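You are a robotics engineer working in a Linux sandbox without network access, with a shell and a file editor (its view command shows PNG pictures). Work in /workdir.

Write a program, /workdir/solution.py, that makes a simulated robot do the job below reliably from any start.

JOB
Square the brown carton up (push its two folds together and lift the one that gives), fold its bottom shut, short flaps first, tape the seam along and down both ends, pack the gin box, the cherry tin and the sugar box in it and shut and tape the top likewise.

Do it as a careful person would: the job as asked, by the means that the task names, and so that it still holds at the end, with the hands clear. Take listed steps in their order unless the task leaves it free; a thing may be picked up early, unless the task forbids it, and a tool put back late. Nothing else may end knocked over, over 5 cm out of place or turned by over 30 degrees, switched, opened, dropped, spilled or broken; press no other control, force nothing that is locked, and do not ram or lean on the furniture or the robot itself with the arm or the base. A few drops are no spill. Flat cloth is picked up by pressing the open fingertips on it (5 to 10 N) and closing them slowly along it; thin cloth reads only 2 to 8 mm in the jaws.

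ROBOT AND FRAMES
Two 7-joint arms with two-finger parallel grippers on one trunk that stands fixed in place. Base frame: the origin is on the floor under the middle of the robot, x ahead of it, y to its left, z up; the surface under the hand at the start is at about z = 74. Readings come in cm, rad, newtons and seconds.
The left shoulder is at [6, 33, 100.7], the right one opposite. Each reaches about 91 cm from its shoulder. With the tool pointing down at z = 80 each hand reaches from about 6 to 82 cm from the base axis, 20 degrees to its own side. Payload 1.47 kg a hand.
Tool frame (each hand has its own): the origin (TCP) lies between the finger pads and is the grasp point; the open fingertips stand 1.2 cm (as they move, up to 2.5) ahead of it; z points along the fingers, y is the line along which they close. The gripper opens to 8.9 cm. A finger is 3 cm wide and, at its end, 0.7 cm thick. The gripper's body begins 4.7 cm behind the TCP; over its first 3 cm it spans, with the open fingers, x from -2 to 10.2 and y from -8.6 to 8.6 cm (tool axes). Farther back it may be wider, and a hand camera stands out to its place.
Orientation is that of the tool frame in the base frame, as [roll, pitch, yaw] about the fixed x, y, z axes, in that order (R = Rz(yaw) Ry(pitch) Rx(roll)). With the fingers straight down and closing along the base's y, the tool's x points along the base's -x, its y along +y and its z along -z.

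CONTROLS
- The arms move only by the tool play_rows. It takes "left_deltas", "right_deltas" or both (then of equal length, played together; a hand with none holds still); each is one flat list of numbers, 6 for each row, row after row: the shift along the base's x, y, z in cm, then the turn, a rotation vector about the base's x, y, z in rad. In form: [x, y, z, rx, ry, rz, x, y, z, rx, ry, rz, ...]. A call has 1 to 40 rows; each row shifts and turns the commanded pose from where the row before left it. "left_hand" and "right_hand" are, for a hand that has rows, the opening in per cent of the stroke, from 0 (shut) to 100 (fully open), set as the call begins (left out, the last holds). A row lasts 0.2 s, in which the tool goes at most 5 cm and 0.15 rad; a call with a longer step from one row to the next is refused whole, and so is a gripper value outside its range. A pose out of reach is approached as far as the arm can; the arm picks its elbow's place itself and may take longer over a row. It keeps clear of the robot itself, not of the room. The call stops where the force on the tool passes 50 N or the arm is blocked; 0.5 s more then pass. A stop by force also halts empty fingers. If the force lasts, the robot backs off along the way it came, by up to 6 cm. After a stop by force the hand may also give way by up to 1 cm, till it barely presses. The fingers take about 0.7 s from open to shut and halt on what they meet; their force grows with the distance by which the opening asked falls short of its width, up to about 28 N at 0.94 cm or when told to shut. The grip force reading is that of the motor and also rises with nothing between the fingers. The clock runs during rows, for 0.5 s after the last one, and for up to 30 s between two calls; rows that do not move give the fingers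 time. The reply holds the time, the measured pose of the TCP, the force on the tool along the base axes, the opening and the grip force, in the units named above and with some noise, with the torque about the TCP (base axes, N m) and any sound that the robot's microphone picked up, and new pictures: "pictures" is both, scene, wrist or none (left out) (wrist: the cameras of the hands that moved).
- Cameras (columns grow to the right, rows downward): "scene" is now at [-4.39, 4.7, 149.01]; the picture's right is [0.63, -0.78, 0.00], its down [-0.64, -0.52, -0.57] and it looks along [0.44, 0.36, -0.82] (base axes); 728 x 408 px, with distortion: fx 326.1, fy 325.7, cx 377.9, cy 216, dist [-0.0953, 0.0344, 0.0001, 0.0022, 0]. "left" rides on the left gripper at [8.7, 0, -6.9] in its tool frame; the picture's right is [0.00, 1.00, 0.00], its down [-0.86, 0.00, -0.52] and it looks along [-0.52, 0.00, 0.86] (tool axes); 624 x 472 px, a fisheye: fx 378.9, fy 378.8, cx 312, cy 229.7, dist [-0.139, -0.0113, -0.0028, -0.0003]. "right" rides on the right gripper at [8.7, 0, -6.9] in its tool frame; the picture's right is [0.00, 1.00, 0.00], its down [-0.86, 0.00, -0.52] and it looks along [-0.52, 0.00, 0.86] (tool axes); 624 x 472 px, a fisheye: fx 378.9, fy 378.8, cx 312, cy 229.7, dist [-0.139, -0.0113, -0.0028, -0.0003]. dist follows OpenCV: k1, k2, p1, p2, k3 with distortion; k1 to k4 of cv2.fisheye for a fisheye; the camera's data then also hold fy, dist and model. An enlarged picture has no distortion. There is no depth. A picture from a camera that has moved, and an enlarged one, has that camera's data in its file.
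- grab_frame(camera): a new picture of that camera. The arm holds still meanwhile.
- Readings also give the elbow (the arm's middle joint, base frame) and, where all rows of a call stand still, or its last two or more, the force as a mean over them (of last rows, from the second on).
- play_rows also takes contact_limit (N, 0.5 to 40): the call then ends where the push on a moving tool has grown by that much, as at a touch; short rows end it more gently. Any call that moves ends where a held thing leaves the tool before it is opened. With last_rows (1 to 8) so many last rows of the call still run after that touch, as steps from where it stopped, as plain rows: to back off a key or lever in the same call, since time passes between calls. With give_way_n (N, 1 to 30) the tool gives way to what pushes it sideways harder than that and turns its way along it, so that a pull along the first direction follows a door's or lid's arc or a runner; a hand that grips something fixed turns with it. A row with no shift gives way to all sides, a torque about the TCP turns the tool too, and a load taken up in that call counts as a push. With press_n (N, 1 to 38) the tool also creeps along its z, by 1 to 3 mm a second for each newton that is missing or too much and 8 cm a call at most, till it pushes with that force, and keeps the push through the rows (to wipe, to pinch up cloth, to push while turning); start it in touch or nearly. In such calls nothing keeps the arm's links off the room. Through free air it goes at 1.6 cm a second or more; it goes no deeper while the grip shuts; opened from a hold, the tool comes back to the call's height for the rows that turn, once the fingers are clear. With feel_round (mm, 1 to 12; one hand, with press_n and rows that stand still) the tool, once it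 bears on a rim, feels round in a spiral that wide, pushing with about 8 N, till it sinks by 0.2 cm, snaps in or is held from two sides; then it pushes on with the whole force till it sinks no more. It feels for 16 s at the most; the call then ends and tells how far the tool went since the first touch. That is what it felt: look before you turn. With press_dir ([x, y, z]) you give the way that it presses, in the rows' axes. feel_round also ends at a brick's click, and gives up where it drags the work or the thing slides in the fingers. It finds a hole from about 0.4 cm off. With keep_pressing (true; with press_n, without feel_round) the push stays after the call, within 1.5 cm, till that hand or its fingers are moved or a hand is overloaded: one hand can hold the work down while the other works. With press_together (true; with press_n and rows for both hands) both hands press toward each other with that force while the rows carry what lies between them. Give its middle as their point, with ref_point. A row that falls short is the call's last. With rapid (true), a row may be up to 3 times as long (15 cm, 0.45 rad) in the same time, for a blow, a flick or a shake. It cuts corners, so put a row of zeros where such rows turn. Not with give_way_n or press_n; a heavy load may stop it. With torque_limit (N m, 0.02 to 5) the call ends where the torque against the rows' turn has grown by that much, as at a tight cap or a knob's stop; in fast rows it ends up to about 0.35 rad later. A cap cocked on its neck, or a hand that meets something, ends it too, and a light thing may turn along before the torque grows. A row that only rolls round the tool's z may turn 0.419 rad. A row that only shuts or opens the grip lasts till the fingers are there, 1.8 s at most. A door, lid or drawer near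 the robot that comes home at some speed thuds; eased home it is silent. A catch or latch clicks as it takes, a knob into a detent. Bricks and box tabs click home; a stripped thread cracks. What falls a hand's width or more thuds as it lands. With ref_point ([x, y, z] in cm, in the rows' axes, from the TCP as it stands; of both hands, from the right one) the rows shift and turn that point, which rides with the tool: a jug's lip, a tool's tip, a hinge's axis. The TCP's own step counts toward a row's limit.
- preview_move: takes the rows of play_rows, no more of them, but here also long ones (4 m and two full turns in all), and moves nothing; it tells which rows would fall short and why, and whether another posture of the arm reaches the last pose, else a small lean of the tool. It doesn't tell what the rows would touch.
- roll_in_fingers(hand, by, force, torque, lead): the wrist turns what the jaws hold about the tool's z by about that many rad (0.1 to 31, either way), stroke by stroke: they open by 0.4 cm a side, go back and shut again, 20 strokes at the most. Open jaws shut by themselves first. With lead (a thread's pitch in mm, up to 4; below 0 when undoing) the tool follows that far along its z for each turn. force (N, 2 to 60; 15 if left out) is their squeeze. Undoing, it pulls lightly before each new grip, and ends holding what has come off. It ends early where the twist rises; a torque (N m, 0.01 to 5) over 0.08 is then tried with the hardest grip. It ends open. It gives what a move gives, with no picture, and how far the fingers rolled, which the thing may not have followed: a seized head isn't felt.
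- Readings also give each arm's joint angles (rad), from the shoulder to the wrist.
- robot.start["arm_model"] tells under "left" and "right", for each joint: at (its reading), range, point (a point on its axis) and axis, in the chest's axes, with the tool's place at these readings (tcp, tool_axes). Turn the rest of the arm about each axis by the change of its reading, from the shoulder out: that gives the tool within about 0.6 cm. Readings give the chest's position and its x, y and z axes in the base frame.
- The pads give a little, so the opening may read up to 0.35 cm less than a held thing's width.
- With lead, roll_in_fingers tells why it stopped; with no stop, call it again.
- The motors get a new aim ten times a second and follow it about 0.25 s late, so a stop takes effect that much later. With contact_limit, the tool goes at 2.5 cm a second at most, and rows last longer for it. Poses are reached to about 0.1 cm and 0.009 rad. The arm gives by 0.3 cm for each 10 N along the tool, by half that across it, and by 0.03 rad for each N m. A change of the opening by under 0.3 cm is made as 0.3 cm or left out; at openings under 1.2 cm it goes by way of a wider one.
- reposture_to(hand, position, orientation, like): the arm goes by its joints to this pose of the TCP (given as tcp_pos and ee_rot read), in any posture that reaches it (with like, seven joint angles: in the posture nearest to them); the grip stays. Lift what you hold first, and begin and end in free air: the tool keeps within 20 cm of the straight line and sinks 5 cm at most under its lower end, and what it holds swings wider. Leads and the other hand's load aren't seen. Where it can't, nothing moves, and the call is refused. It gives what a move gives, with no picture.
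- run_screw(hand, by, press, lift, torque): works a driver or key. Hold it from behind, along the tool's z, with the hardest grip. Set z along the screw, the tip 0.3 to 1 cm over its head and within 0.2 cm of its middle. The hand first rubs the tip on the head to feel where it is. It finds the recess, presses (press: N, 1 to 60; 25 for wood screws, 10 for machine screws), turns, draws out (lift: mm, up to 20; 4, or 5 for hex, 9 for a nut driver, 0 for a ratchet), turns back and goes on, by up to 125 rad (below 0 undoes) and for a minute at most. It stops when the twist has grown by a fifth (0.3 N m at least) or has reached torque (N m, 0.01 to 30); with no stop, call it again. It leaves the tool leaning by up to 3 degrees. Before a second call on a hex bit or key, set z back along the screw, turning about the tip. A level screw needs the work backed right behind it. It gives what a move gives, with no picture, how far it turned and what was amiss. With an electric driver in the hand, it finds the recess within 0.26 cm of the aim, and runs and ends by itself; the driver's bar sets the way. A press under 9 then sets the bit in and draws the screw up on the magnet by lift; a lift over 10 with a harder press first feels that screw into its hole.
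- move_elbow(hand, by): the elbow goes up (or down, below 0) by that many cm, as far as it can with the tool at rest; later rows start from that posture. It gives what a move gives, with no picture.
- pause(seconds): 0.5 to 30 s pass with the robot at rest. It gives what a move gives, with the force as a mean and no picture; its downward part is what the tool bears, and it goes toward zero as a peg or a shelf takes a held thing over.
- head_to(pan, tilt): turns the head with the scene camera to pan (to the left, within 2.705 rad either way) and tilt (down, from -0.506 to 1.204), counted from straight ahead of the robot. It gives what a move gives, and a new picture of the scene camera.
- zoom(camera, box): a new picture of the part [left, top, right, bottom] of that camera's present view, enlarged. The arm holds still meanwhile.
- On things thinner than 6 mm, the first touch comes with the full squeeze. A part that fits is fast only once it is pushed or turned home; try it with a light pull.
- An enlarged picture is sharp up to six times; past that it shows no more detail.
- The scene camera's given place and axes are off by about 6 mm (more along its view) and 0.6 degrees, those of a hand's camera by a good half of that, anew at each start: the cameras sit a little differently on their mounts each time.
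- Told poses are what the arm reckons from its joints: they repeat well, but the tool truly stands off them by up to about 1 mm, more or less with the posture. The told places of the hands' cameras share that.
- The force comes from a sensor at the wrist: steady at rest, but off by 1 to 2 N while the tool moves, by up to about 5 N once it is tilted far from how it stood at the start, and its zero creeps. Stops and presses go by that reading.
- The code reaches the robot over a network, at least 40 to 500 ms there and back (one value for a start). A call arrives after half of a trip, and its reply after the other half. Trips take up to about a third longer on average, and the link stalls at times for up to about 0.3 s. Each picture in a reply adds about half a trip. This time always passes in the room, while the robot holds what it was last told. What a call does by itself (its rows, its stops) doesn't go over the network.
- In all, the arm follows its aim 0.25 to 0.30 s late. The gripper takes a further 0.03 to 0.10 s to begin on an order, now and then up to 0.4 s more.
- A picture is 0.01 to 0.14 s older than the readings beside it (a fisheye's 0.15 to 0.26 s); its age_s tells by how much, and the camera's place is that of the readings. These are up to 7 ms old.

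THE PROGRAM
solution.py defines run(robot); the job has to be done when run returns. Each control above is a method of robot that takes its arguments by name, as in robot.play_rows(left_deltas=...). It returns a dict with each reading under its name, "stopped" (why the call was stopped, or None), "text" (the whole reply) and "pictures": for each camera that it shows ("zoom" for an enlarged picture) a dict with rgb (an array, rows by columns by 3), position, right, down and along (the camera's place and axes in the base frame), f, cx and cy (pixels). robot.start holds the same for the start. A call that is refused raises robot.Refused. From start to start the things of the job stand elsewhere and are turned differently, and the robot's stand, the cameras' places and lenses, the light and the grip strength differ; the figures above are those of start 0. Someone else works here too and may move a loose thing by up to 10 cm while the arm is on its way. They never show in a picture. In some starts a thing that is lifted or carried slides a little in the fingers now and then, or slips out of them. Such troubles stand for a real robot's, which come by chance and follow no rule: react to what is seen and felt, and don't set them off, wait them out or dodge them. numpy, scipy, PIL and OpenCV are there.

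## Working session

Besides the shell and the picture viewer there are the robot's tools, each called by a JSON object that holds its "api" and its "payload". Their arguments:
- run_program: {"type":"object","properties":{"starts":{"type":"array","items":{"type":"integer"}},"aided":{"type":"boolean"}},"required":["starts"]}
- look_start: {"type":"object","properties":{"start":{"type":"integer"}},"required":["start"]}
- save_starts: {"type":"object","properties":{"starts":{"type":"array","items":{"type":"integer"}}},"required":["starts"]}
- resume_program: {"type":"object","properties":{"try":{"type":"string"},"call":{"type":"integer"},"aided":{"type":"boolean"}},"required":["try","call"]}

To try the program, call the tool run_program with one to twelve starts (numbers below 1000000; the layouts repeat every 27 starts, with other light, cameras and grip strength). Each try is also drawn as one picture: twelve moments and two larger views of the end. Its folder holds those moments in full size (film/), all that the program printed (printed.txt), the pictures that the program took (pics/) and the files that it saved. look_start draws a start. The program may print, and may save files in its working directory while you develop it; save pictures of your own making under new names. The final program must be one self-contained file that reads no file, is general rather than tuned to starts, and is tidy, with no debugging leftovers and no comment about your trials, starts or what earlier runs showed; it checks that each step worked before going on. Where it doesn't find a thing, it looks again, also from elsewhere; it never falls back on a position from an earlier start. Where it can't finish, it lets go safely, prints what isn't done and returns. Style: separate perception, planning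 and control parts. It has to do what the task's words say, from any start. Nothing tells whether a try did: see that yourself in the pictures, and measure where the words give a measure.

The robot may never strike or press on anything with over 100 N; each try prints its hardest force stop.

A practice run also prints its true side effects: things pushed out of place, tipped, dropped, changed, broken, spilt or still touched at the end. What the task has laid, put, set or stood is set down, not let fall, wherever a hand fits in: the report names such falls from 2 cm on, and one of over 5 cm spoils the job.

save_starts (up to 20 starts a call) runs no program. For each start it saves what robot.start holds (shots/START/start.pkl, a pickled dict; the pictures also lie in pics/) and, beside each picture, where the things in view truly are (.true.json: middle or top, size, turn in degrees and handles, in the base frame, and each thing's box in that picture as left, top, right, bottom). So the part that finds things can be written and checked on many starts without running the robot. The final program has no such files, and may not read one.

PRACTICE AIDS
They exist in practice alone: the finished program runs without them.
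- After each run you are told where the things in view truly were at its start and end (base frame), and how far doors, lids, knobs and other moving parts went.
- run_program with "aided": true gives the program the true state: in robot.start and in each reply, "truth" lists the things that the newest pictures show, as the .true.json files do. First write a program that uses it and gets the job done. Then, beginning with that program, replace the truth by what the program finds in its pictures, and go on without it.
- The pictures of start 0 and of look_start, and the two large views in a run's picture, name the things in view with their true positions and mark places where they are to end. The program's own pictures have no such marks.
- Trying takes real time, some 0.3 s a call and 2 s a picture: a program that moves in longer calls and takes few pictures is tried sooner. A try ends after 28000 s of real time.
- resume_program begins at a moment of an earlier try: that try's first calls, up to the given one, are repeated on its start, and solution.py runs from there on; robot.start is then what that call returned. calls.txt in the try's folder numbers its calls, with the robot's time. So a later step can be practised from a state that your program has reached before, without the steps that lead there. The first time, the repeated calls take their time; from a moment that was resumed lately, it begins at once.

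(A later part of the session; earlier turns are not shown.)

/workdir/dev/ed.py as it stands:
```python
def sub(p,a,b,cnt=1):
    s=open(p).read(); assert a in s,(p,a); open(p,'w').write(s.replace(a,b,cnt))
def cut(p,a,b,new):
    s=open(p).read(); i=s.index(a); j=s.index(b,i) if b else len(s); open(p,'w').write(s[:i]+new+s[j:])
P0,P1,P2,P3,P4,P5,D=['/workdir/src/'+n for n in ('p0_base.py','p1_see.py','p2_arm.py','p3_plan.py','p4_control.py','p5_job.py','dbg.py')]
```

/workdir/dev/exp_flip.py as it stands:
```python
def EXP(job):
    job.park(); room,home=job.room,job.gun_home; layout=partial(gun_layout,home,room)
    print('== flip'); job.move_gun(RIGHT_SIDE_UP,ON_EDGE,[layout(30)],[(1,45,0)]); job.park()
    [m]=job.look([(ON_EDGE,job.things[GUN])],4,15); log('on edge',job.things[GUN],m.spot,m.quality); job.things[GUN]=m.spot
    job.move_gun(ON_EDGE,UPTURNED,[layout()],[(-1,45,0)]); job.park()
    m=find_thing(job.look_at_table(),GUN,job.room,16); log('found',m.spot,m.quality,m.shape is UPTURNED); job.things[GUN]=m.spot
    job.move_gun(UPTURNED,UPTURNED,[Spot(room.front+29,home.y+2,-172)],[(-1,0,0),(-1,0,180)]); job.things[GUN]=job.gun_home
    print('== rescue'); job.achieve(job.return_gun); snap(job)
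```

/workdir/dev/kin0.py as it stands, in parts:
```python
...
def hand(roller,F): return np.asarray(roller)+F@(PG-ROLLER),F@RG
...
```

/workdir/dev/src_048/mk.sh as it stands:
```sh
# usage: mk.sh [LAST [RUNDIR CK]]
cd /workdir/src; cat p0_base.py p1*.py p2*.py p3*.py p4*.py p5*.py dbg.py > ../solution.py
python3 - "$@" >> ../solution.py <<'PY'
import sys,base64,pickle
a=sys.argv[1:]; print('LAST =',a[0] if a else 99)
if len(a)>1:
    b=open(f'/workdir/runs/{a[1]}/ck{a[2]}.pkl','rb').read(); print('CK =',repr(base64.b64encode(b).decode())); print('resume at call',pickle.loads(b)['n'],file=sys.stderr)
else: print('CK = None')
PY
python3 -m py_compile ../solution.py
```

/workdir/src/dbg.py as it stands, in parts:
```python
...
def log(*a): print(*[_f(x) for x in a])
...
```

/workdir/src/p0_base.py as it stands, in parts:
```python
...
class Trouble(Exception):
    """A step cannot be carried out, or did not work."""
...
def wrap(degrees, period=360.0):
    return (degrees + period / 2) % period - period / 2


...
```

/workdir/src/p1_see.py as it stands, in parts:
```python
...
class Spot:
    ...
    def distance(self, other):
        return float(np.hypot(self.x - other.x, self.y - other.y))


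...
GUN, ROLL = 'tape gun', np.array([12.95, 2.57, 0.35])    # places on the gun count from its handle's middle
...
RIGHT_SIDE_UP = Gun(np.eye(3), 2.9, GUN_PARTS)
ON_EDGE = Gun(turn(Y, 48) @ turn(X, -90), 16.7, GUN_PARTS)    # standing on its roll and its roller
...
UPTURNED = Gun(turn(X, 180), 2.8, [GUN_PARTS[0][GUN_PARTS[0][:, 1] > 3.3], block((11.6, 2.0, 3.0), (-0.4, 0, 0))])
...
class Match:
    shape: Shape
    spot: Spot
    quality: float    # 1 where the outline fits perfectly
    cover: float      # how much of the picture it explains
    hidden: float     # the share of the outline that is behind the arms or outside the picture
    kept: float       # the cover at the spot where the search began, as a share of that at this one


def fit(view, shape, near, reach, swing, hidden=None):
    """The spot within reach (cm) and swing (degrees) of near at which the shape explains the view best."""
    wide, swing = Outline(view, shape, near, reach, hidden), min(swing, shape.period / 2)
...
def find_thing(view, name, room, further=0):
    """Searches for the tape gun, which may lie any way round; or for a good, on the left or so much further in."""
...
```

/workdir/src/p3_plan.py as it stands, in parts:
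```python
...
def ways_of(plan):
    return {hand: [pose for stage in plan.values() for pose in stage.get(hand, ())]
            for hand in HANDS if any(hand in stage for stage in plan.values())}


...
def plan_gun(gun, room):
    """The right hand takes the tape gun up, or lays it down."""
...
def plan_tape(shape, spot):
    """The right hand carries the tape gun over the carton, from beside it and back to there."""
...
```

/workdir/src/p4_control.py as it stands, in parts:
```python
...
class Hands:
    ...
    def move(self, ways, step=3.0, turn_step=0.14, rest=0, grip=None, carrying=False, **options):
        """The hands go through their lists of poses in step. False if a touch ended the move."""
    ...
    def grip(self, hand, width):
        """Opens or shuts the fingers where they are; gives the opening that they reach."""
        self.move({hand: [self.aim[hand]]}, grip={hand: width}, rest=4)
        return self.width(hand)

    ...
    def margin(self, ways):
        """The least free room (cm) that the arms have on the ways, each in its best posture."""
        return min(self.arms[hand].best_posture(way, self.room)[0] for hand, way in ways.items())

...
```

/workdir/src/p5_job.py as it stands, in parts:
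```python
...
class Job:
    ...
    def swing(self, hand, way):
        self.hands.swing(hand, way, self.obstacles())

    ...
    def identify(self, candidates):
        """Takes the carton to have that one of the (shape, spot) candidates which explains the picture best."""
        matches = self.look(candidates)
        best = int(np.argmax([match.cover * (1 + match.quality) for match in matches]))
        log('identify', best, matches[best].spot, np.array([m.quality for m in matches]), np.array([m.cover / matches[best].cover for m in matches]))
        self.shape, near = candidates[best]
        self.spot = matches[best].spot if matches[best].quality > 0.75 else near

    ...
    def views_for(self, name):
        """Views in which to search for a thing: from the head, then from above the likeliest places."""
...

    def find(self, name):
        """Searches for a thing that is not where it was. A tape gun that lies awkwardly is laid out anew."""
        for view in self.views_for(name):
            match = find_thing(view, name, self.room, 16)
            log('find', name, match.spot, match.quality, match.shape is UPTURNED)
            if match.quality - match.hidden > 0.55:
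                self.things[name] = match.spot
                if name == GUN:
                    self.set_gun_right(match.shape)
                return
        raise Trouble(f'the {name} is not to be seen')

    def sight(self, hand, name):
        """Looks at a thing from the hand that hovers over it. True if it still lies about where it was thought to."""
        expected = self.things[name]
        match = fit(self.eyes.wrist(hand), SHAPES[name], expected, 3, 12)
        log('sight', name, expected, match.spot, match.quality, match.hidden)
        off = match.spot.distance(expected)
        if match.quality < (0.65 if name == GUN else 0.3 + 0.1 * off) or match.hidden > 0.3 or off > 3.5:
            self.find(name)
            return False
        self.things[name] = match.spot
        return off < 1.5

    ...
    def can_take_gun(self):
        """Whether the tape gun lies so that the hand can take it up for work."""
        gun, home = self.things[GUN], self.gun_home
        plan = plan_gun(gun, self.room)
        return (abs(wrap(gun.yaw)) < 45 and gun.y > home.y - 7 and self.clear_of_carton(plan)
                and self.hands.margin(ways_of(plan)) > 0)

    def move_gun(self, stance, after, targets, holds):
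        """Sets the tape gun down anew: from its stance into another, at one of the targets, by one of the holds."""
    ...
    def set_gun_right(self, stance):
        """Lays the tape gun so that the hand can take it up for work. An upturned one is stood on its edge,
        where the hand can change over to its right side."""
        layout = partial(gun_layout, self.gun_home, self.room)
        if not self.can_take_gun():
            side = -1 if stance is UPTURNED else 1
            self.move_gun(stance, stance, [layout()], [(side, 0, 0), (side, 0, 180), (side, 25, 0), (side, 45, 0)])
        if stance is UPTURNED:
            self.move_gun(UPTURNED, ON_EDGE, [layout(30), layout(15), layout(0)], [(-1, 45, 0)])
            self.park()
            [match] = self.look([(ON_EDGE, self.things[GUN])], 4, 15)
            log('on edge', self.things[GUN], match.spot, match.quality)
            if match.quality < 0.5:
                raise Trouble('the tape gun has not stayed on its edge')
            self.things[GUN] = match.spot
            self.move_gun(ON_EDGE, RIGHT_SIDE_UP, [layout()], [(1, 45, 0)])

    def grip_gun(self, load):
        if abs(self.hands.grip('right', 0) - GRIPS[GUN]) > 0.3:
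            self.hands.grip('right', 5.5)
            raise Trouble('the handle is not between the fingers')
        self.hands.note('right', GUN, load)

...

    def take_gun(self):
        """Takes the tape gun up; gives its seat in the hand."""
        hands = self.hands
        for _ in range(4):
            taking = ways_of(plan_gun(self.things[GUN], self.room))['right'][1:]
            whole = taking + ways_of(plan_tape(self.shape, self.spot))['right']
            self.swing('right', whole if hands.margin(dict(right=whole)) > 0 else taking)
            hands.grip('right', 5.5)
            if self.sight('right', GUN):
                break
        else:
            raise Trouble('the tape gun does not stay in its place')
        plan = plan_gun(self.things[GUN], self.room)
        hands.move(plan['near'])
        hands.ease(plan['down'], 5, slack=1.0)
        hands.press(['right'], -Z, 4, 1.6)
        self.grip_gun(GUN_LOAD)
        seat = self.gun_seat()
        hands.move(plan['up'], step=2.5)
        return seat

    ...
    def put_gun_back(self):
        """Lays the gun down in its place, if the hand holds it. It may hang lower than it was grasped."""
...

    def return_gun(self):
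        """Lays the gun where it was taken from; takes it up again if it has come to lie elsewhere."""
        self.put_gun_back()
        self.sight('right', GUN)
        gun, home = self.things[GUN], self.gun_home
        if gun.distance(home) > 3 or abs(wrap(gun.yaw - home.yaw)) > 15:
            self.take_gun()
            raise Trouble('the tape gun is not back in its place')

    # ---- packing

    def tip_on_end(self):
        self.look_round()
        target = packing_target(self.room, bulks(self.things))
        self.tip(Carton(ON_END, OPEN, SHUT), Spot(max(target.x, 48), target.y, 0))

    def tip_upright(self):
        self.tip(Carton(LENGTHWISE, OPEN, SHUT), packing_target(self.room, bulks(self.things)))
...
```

```bash
cd /workdir; for s in 4 18; do sed -n '/== flip/,$p' runs/065_start$s/log.txt | grep -v '^ *File\|^    \|TRUE MOVE\|^at t\|^$\|^Traceb\|as much as was asked' | sed -E 's/\| l \[2[23][^|]*\|/|/' | cut -c1-150; done
```

```text
== flip
choose [3.58]
choose [7.22]
move gun (54.2 -23.7 10.6) (52.6 -28.7 30.0) (1, 45, 0)
lifted t 215.4 | r [58.14, -23.06, 102.94] F[-0.1, 0.4, -4.1] w2.2
  gun ([62.8, -20.5, 102.7], 10.0, 2, [[53.9, -23.8, 102.9]])
swung t 220.2 | r [54.95, -27.13, 102.95] F[-0.5, 0.8, -4.0] w2.2
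  gun ([56.9, -26.4, 98.1], 28.0, 91, [[52.4, -28.6, 106.2]])
laid t 228.8 | r [55.01, -27.18, 87.58] F[-1.0, -0.6, 1.4] w2.2
  gun ([57.2, -26.6, 82.7], 29.0, 90, [[52.9, -29.0, 90.8]])
  gun ([57.2, -26.6, 82.7], 29.0, 90, [[52.9, -29.0, 90.8]])
on edge (52.6 -28.7 30.0) (53.2 -29.0 26.9) 0.86
choose [8.05]
choose [3.34]
move gun (53.2 -29.0 26.9) (52.6 -22.7 0.0) (-1, 45, 0)
lifted t 249.8 | r [55.64, -27.98, 103.05] F[0.3, 0.2, -4.2] w2.2
  gun ([57.3, -26.5, 98.1], 29.0, 89, [[53.0, -28.9, 106.2]])
swung t 254.9 | r [56.52, -22.71, 103.01] F[0.0, 0.3, -3.8] w2.2
  gun ([61.7, -24.5, 102.4], 0.0, 178, [[52.3, -22.8, 102.7]])
laid t 267.1 | r [56.59, -22.77, 77.33] F[-0.1, -0.1, 5.3] w2.2
  gun ([61.5, -24.4, 76.7], 0.0, 176, [[52.2, -22.6, 76.1]])
  gun ([61.5, -24.4, 76.7], 0.0, 176, [[52.2, -22.6, 76.1]])
found (52.8 -22.7 -2.5) 0.76 True
choose [7.79]
choose [5.64]
move gun (52.8 -22.7 -2.5) (66.2 -21.7 -172.0) (-1, 0, 0)
lifted t 292.6 | r [55.74, -22.76, 102.98] F[0.1, 0.3, -4.4] w2.2
  gun ([61.4, -24.8, 102.6], -3.0, 177, [[52.1, -22.6, 102.1]])
swung t 299.5 | r [63.36, -22.2, 103.06] F[0.2, 0.4, -3.9] w2.2
  gun ([57.5, -21.3, 102.7], -172.0, 177, [[66.9, -21.7, 102.2]])
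laid t 312.4 | r [63.31, -22.27, 77.07] F[0.0, 0.1, 3.6] w2.2
  gun ([57.5, -21.4, 76.7], -172.0, 176, [[66.9, -21.8, 76.1]])
  gun ([57.5, -21.4, 76.7], -172.0, 176, [[66.9, -21.8, 76.1]])
== rescue
sight tape gun (54.2 -23.7 10.6) (53.0 -22.4 -1.7) 0.16 0.12
find tape gun (67.5 -21.5 -168.0) 0.78 True
choose [6.16]
choose [7.79]
move gun (67.5 -21.5 -168.0) (52.6 -22.7 0.0) (-1, 0, 0)
lifted t 339.2 | r [64.6, -22.17, 102.96] F[-0.1, 0.2, -3.5] w2.2
  gun ([57.4, -22.0, 102.3], -168.0, 180, [[66.9, -21.8, 102.4]])
swung t 346.2 | r [55.43, -22.72, 102.9] F[0.2, -0.1, -4.0] w2.2
  gun ([62.5, -24.5, 102.2], 0.0, 179, [[53.1, -22.7, 102.4]])
laid t 357.9 | r [55.52, -22.79, 77.33] F[-0.6, 0.2, -1.1] w2.2
  gun ([62.4, -24.4, 76.7], 0.0, 176, [[53.1, -22.7, 76.1]])
  gun ([62.4, -24.4, 76.7], 0.0, 176, [[53.1, -22.7, 76.1]])
choose [3.34]
choose [8.04]
move gun (52.6 -22.7 0.0) (52.6 -28.7 30.0) (-1, 45, 0)
lifted t 377.8 | r [56.73, -22.75, 103.03] F[-0.1, -0.1, -4.4] w2.2
  gun ([62.5, -24.5, 102.7], 0.0, 177, [[53.2, -22.7, 102.2]])
swung t 382.9 | r [55.05, -27.47, 102.99] F[0.2, -0.4, -4.4] w2.2
  gun ([57.2, -25.9, 97.6], 25.0, 93, [[52.6, -27.9, 105.7]])
laid t 390.1 | r [55.05, -27.59, 88.25] F[-0.1, 0.0, -2.6] w2.2
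  gun ([57.3, -26.2, 82.7], 27.0, 90, [[52.9, -28.4, 90.8]])
  gun ([57.3, -26.2, 82.7], 27.0, 90, [[52.9, -28.4, 90.8]])
on edge (52.6 -28.7 30.0) (53.3 -28.4 24.8) 0.86
choose [7.52]
choose [3.36]
move gun (53.3 -28.4 24.8) (52.6 -22.7 0.0) (1, 45, 0)
lifted t 410.5 | r [55.62, -27.13, 103.0] F[-0.4, 0.1, -4.0] w2.2
  gun ([57.5, -26.1, 98.0], 26.0, 89, [[53.1, -28.2, 106.2]])
swung t 416.5 | r [56.62, -22.77, 103.06] F[0.1, 0.1, -3.6] w2.2
  gun ([61.8, -21.0, 103.2], 0.0, 0, [[52.5, -22.8, 103.2]])
laid t 430.3 | r [56.68, -22.81, 76.82] F[-0.2, -1.5, -1.0] w2.2
  gun ([61.9, -21.1, 76.9], 0.0, 0, [[52.5, -22.8, 76.9]])
  gun ([61.9, -21.1, 76.9], 0.0, 0, [[52.5, -22.8, 76.9]])
  gun ([61.9, -21.1, 76.9], 0.0, 0, [[52.5, -22.8, 76.9]])
END after 5 fold_long_flaps call 214 real 639
== flip
choose [7.27]
choose [7.61]
move gun (38.1 -9.1 -18.5) (36.9 -14.1 30.0) (1, 45, 0)
lifted t 207.7 | r [41.84, -10.42, 102.94] F[0.1, 0.7, -4.0] w2.18
  gun ([47.4, -10.5, 102.6], -18.0, 2, [[38.0, -9.2, 103.0]])
swung t 213.1 | r [39.03, -12.63, 102.96] F[0.3, 0.0, -4.0] w2.18
  gun ([41.1, -11.6, 97.8], 28.0, 91, [[36.7, -13.9, 105.9]])
laid t 220.8 | r [39.04, -12.59, 87.91] F[0.3, 1.0, -2.6] w2.18
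  gun ([41.1, -11.8, 82.7], 29.0, 90, [[36.8, -14.2, 90.8]])
  gun ([41.1, -11.8, 82.7], 29.0, 90, [[36.8, -14.2, 90.8]])
on edge (36.9 -14.1 30.0) (37.2 -14.1 27.1) 0.87
choose [7.47]
choose [6.59]
move gun (37.2 -14.1 27.1) (36.9 -8.1 0.0) (-1, 45, 0)
lifted t 240.0 | r [39.65, -13.07, 103.0] F[0.1, 0.2, -4.4] w2.18
  gun ([41.2, -11.8, 98.0], 29.0, 90, [[37.0, -14.1, 106.2]])
swung t 244.3 | r [40.85, -8.1, 103.01] F[0.2, 0.8, -3.8] w2.18
  gun ([45.8, -9.9, 102.5], 0.0, 179, [[36.5, -8.1, 102.7]])
laid t 257.2 | r [40.87, -8.06, 77.17] F[-0.8, -1.0, 6.7] w2.18
  gun ([45.6, -9.8, 76.7], -1.0, 176, [[36.3, -8.0, 76.1]])
  gun ([45.6, -9.8, 76.7], -1.0, 176, [[36.3, -8.0, 76.1]])
found (36.7 -8.0 -1.8) 0.84 True
choose [7.67]
choose [5.98]
move gun (36.7 -8.0 -1.8) (47.8 -7.1 -172.0) (-1, 0, 0)
lifted t 280.3 | r [39.68, -8.12, 102.96] F[0.4, 0.6, -4.1] w2.18
  gun ([45.8, -10.2, 102.3], -2.0, 179, [[36.5, -8.1, 102.4]])
swung t 287.2 | r [44.82, -7.47, 103.03] F[0.9, 0.8, -4.3] w2.18
  gun ([38.5, -6.7, 102.4], -172.0, 179, [[48.0, -7.1, 102.5]])
laid t 299.3 | r [44.93, -7.55, 77.24] F[1.2, -1.3, 5.9] w2.18
  gun ([38.8, -6.9, 76.7], -172.0, 176, [[48.3, -7.2, 76.1]])
  gun ([38.8, -6.9, 76.7], -172.0, 176, [[48.3, -7.2, 76.1]])
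== rescue
sight tape gun (38.1 -9.1 -18.5) (34.0 -8.1 -2.8) 0.16 0.13
find tape gun (48.6 -7.1 -170.1) 0.81 True
choose [5.95]
choose [7.67]
move gun (48.6 -7.1 -170.1) (36.9 -8.1 0.0) (-1, 0, 0)
lifted t 325.3 | r [45.55, -7.53, 103.06] F[0.0, 0.8, -3.7] w2.18
  gun ([38.7, -7.0, 102.3], -170.0, 180, [[48.3, -7.1, 102.4]])
preview right hand would fall short: row 1, 2, 3, 4, 5 (row 1: joint 1, 7 at its end (1 is at the shoulder); short by 3.0 cm and 1.623 rad; another po
The gun has to swing [ 2.32 -0.75 -1.31  1.85 -0.73  1.53 -2.19]
swung t 330.2 | r [39.82, -8.12, 102.89] F[0.3, 0.0, -3.2] w2.18
  gun ([46.5, -9.9, 102.2], 0.0, 179, [[37.1, -8.2, 102.4]])
laid t 342.1 | r [39.95, -8.1, 77.12] F[-0.8, 0.4, 2.7] w2.18
  gun ([46.4, -10.0, 76.7], 0.0, 176, [[37.1, -8.2, 76.1]])
  gun ([46.4, -10.0, 76.7], 0.0, 176, [[37.1, -8.2, 76.1]])
choose [6.59]
choose [7.54]
move gun (36.9 -8.1 0.0) (36.9 -14.1 30.0) (-1, 45, 0)
STOP stopped in row 11 (right hand): the held thing left the tool; the commanded pose is now the measured one
Beginning a step anew: a move did not get to its end: stopped in row 11 (right hand): the held thing left the tool; the commanded pose is now the meas
<run_path>.Trouble: a move did not get to its end: stopped in row 11 (right hand): the held thing left the tool; the commanded pose is now the measure
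TROUBLE t 361.0 | r [40.83, -8.05, 98.63] F[0.4, 0.3, 0.4] w0.0
  # TROUBLE bB=48 bW=92 fB=47 lB=89 lW=88 rB=89 rW=88 | ([45.5, 2.6, 87.1], -2.0, 90)
sight tape gun (36.9 -8.1 0.0) (35.6 -5.0 3.5) 0.0 0.88
find tape gun (35.5 -4.7 1.3) 0.84 True
choose [7.49]
choose [7.67]
move gun (35.5 -4.7 1.3) (36.9 -8.1 0.0) (-1, 0, 0)
lifted t 387.0 | r [38.53, -4.72, 102.94] F[0.5, 0.5, -3.6] w2.18
  gun ([44.7, -6.3, 102.4], 2.0, 179, [[35.3, -4.9, 102.3]])
swung t 388.3 | r [39.87, -8.16, 102.99] F[0.4, 0.5, -4.0] w2.18
  gun ([46.0, -10.0, 102.4], 0.0, 179, [[36.6, -8.2, 102.3]])
laid t 404.5 | r [39.91, -8.06, 76.91] F[0.8, 0.9, 4.7] w2.18
  gun ([45.8, -9.9, 76.7], 0.0, 176, [[36.5, -8.1, 76.1]])
  gun ([45.8, -9.9, 76.7], 0.0, 176, [[36.5, -8.1, 76.1]])
choose [6.59]
choose [7.54]
move gun (36.9 -8.1 0.0) (36.9 -14.1 30.0) (-1, 45, 0)
lifted t 424.0 | r [40.89, -8.13, 102.99] F[0.6, 0.5, -3.6] w2.18
  gun ([45.8, -9.9, 102.6], 0.0, 177, [[36.5, -8.2, 102.1]])
swung t 428.1 | r [39.24, -12.83, 102.99] F[0.4, 0.6, -3.9] w2.18
  gun ([40.8, -11.6, 98.1], 25.0, 93, [[36.3, -13.6, 106.2]])
laid t 436.0 | r [39.3, -12.88, 87.66] F[0.0, -0.1, -1.2] w2.18
  gun ([41.1, -12.0, 82.7], 28.0, 90, [[36.7, -14.4, 90.8]])
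  gun ([41.1, -12.0, 82.7], 28.0, 90, [[36.7, -14.4, 90.8]])
on edge (36.9 -14.1 30.0) (37.1 -14.3 26.8) 0.87
choose [7.7]
choose [6.6]
move gun (37.1 -14.3 26.8) (36.9 -8.1 0.0) (1, 45, 0)
lifted t 455.9 | r [39.39, -12.99, 103.04] F[0.8, 0.5, -3.7] w2.18
  gun ([41.2, -12.0, 98.0], 28.0, 90, [[36.9, -14.3, 106.1]])
swung t 460.8 | r [40.79, -8.13, 103.01] F[0.2, 0.5, -3.6] w2.18
  gun ([45.9, -6.4, 103.0], 0.0, 1, [[36.6, -8.3, 103.1]])
laid t 473.6 | r [40.82, -8.19, 76.92] F[0.8, 0.6, -1.2] w2.18
  gun ([45.9, -6.5, 76.9], 0.0, 0, [[36.5, -8.3, 76.9]])
  gun ([45.9, -6.5, 76.9], 0.0, 0, [[36.5, -8.3, 76.9]])
sight tape gun (36.9 -8.1 0.0) (36.7 -8.0 0.7) 0.93 0.05
Beginning a step anew: the tape gun is not back in its place.
<run_path>.Trouble: the tape gun is not back in its place
TROUBLE t 499.6 | r [41.08, -8.03, 98.66] F[0.8, 0.4, -4.0] w2.18
  # TROUBLE bB=48 bW=92 fB=47 lB=89 lW=88 rB=89 rW=88 | ([45.5, 2.9, 87.1], -2.0, 90)
  slip h [ 0.07 -0.01 -0.12] about v -1.1 about w -0.6
laid t 528.5 | r [42.33, -10.57, 77.0] F[0.7, 1.0, -1.0] w2.18
sight tape gun (38.1 -9.1 -18.5) (38.5 -8.9 -18.3) 0.94 0.04
  gun ([47.6, -10.6, 76.9], -19.0, 0, [[38.2, -9.2, 76.9]])
END after 5 fold_long_flaps call 278 real 783
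```

```bash
cd /workdir; cat > /tmp/e1.py <<'EOF'
exec(open('/workdir/dev/ed.py').read())
cut(P5,"    def find(self, name):","    def sight(",'''    def locate(self, name):
        """Searches for a thing that is not where it was; gives the shape in which it is seen."""
        for view in self.views_for(name):
            match = find_thing(view, name, self.room, 16)
            if name == GUN:
                match = max(match, fit(view, ON_EDGE, self.things[GUN], 4, 15), key=Match.weight)
            log('find', name, match.spot, match.quality, match.shape is UPTURNED, match.shape is ON_EDGE)
            if match.quality - match.hidden > 0.55:
                self.things[name] = match.spot
                return match.shape
        raise Trouble(f'the {name} is not to be seen')

''')
sub(P1,'''    kept: float       # the cover at the spot where the search began, as a share of that at this one
''','''    kept: float       # the cover at the spot where the search began, as a share of that at this one

    def weight(self):
        return self.cover * (1 + self.quality)
''')
sub(P5,"[match.cover * (1 + match.quality) for match in matches]","[match.weight() for match in matches]")
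sub(P5,'''            self.find(name)
            return False
''','''            shape = self.locate(name)
            if name == GUN:
                self.set_gun_right(shape)
            return False
''')
sub(P5,"            self.find(name)\n","            self.locate(name)\n")
cut(P5,"        if not self.can_take_gun():\n            side","    def grip_gun(",'''        if stance is not ON_EDGE and not self.can_take_gun():
            side = -1 if stance is UPTURNED else 1
            self.move_gun(stance, stance, [layout()], [(side, 0, 0), (side, 0, 180), (side, 25, 0), (side, 45, 0)])
        if stance is UPTURNED:
            self.move_gun(UPTURNED, ON_EDGE, [layout(30), layout(15), layout(0)], [(-1, 45, 0)])
            stance = self.locate(GUN)
        if stance is ON_EDGE:
            self.move_gun(ON_EDGE, RIGHT_SIDE_UP, [layout()], [(1, 45, 0)])

''')
cut(P5,"    def take_gun(self):","        plan = plan_gun(self.things[GUN], self.room)\n        hands.move(plan['near'])",'''    def hover_over_gun(self):
        """Brings the right hand over the tape gun, in a posture for taping, and sees that the gun lies ready there."""
        for _ in range(4):
            taking = ways_of(plan_gun(self.things[GUN], self.room))['right'][1:]
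            whole = taking + ways_of(plan_tape(self.shape, self.spot))['right']
            self.swing('right', whole if self.hands.margin(dict(right=whole)) > 0 else taking)
            self.hands.grip('right', 5.5)
            if self.sight('right', GUN):
                return
        raise Trouble('the tape gun does not stay in its place')

    def take_gun(self):
        """Takes the tape gun up; gives its seat in the hand."""
        hands = self.hands
        self.hover_over_gun()
''')
cut(P5,"    def return_gun(self):","    # ---- packing",'''    def return_gun(self):
        """Lays the gun where it was taken from; takes it up again if it has come to lie elsewhere."""
        for _ in range(3):
            self.put_gun_back()
            if not self.sight('right', GUN):
                self.hover_over_gun()
            gun, home = self.things[GUN], self.gun_home
            if gun.distance(home) < 3 and abs(wrap(gun.yaw - home.yaw)) < 15:
                return
            self.take_gun()
        raise Trouble('the tape gun is not back in its place')

''')
EOF
python3 /tmp/e1.py; grep -n "self.find(" src/p5_job.py; sh src/mk.sh
sed -n 112,262p src/p3_plan.py
```

```text
def look_pose(points, room, bearing_of_camera, obstacles):
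    x, y, _ = np.mean(points, 0)
    height = max(29, 10 + max(bulk.top for bulk in obstacles))
    return np.array([np.clip(x, 35, 55), min(y, room.left - 16), TABLE + height]), frame(-Z, heading(bearing_of_camera))


def plan_slide(spot, target, pitch):
    """Both hands press on the flat carton and slide it to the target."""
    def pose(hand, at, height):
        return stand(at.world((-2, 14 * SIDES[hand], height)), frame(pointing(at, hand, 8, pitch), at.along))
    return dict(over=both(lambda hand, _: pose(hand, spot, 14), [0]),
                near=both(lambda hand, _: pose(hand, spot, 5), [0]),
                down=both(lambda hand, _: pose(hand, spot, 1.4), [0]),
                slide=both(lambda hand, share: pose(hand, spot.toward(target, share), 1.0), (0.25, 0.5, 0.75, 1)),
                up=both(lambda hand, _: pose(hand, target, 14), [0]))


def plan_square(shape, spot, pitch, sink=0.0):
    """The hands push the folds together and the right one lifts its fold. It then bears down on that fold, by sink,
    so that the carton cannot slide, and bends the walls on to their stop, from where they spring back to square."""
    first = shape.angle

    def left(angle, inward, height=0.0):
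        lean = max(10, angle - 54)
        tool = frame(pointing(spot, 'left', lean, 0), spot.along)
        return touch(spot.world((0, FOLD - pushed(first, angle) - inward, 0.05 + 1.2 * sin(lean) + height)), tool, y=0.6)

    def right(angle, inward, height=0.0):
        lean, radius = np.interp(angle, (50, 80), (1, -12)), WALL - sink
        tool = frame(pointing(spot, 'right', lean, 0), spot.along) @ turn(Y, pitch * min(angle / 100, 1))
        hinge = WALL - FOLD - pushed(first, angle)
        fold = spot.world((0, hinge - radius * cos(angle) + inward, 0.7 + radius * sin(angle) + height))
        return touch(fold + tool[:, 2] * 0.85, tool, y=-0.6)

    def open_by(height):
        return dict(left=[left(first, -1.2, height + 14 * sin(first) * (height > 5))], right=[right(first, -1.2, height)])

    def squeeze(angles):
        return dict(left=[left(a, squeezed(a)) for a in angles],
                    right=[right(a, squeezed(a), min(40 - a, 0) / 100) for a in angles])

    return dict(over=open_by(13), near=open_by(4.5), down=open_by(0), push=squeeze([first]),
                lift=squeeze([a for a in (6, 12, 20, 30, 40, 50, 60, 70) if a > first] + [80]),
                leave=dict(left=[left(80, -2, 1), left(80, -5, 16)]),
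                bend=dict(right=[right(a, 0, -0.4) for a in (85, 90, 100, 110, 120, 128, 136)]),
                back=dict(right=[right(a, -1, 1.2 + sink) for a in (125, 112, 100, 90)] + [right(80, -4, 7 + sink)]))


def squeezed(angle):
    """How far each hand aims past its fold."""
    return np.interp(angle, (12, 30, 40, 50, 80), (1.6, 0.8, 0.8, 0.65, 0.15))


def pushed(first, angle):
    """How far the left hand pushes the carton toward the right one while the walls rise from first to the angle."""
    return 11 * (cos(first) - cos(min(angle, 80)))


def squared_spot(shape, spot):
    return Spot(*spot.world((0, FOLD + 1 - pushed(shape.angle, 80) - 12, 0))[:2], spot.yaw)


def plan_tip(shape, spot, target, pitch, angle):
    """Both hands clamp the carton from the sides, tip it forward by the angle and set it down at the target."""
    def pose(hand, share, gap_to_wall, lift=0.0):
        at = spot.toward(target, share)
        points = (shape.points - Z * shape.height) @ turn(Y, angle * share).T
        point = at.world((0, SIDES[hand] * (shape.half[1] + SKIN + gap_to_wall), lift - points[:, 2].min()))
        return touch(point, outward(at, hand, 24, pitch - angle * share), CLAMP, x=-1.5)
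    return dict(over=both(lambda hand, _: pose(hand, 0, 4, 12), [0]),
                down=both(lambda hand, _: pose(hand, 0, 1.5), [0]),
                clamp=both(lambda hand, _: pose(hand, 0, -0.6), [0]),
                turn=both(lambda hand, share: pose(hand, share, -0.6, 1.5 if angle else 0.3), np.linspace(0, 1, 10)),
                lower=both(lambda hand, _: pose(hand, 1, -0.6, 0.05), [0]),
                release=both(lambda hand, _: pose(hand, 1, 1.0, 0.05), [0]),
                up=both(lambda hand, _: pose(hand, 1, 5, 7), [0]))


CLAMP = 5.0


def on_flap(shape, spot, hand, angle, radius, lift):
    """A point of the flap on the hand's side, with the flap bent inward by the angle; lift is out of its outer face."""
    out = spot.across * SIDES[hand]
    hinge = shape.middle(spot) + out * shape.half[1] + Z * (SHORT_HINGE if shape.half[1] == LONG else LONG_HINGE)
    return hinge + (Z * cos(angle) - out * sin(angle)) * radius + (Z * sin(angle) + out * cos(angle)) * lift


def flap_stages(pose, angles, back):
    """The hands bend their flaps through the angles, let them spring back along their arc and leave."""
    return dict(over=both(lambda hand, a: shifted(pose(hand, a), Z * 5), angles[:1]), down=both(pose, angles[:1]),
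                bend=both(pose, angles[1:]), back=both(pose, back),
                up=both(lambda hand, a: shifted(pose(hand, a), Z * 6), back[-1:]))


def plan_short_flaps(shape, spot, pitch, deepest):
    def pose(hand, angle):
        point = on_flap(shape, spot, hand, angle, 6, 0.2) - spot.along * pitch / 10
        return touch(point, outward(spot, hand, 8.5, pitch), x=-1.1)
    return flap_stages(pose, (-25, 0, 20, 40, 60, 75, 90, deepest - 10, deepest), (deepest - 12, 85, 65))


def plan_long_flaps(shape, spot, pitch):
    def pose(hand, angle):
        tool = outward(spot, hand, 28, pitch)
        if angle < 62:
            return touch(on_flap(shape, spot, hand, angle, 7, SKIN), tool, x=-1.45)
        return touch(on_flap(shape, spot, hand, angle, 4.1, SKIN), tool, x=1.45)
    return flap_stages(pose, (-18, 0, 15, 30, 45, 61.9, 75, 90, 98), (80, 61.9, 45, 30))


def plan_pin(shape, spot):
    """The open left hand spans the gap between the short flaps and holds both down."""
    def stage(*heights):
        return dict(left=[touch(shape.middle(spot) + spot.across * 3.5 + Z * (SHORT_HINGE + height),
                                outward(spot, 'left', 12, 0), STROKE, x=1.45) for height in heights])
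    return dict(over=stage(12), near=stage(3), down=stage(-0.6), up=stage(12))


def plan_long_flap(shape, spot, hand, pitch, sink=0.0):
    """One hand takes a long flap round by its edge. It bears down on it, by sink, so that the carton cannot slide."""
    def pose(angle, height=0.0):
        tool = outward(spot, hand, np.interp(angle, (0, 62), (10, 28)), pitch)
        radius, place = (FLAP, 0) if angle < 62 else (6.5, 1.45)
        point = on_flap(shape, spot, hand, angle, radius, SKIN) - spot.along * 7
        return touch(point + Z * (height - sink * np.interp(angle, (15, 60), (1, 0))), tool, x=place)
    return dict(over={hand: [pose(0, 4)]}, down={hand: [pose(0, 0.2)]},
                bend={hand: [pose(angle) for angle in (10, 20, 30, 40, 50, 60, 75, 91)]},
                back={hand: [pose(75), pose(60, 0.3), pose(45, 0.8)]}, up={hand: [pose(45, 6)]})


def plan_turn(shape, spot, target, pitch):
    """The right hand pinches the flap that is to end on the right and turns the carton to the target."""
    def pose(share, lift):
        at = spot.toward(target, share)
        tool = frame(pointing(at, 'right', 0, pitch), at.along)
        return touch(on_flap(shape, at, 'right', 0, FLAP - 2.4, 0) + Z * lift, tool)
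    return dict(over=dict(right=[pose(0, 6)]), down=dict(right=[pose(0, 0)]),
                turn=dict(right=[pose(share, 0.5) for share in np.linspace(0, 1, 9)] + [pose(1, 0)]),
                up=dict(right=[pose(1, 6)]))


def plan_hold(shape, spot, pitch):
    """The left hand holds both long flaps down at the near end; later, the carton beside the seam."""
    def seam(height, width):
        tool = frame(pointing(spot, 'left', 0, pitch), spot.along)
        return stand(spot.world((-9.7, 0, shape.top + height)), tool, width)

    def side(height):
        tool = frame(pointing(spot, 'left', 27, pitch / 2), spot.along)
        return stand(spot.world((-1, 6.2, shape.top + height)), tool, y=-0.6)
```

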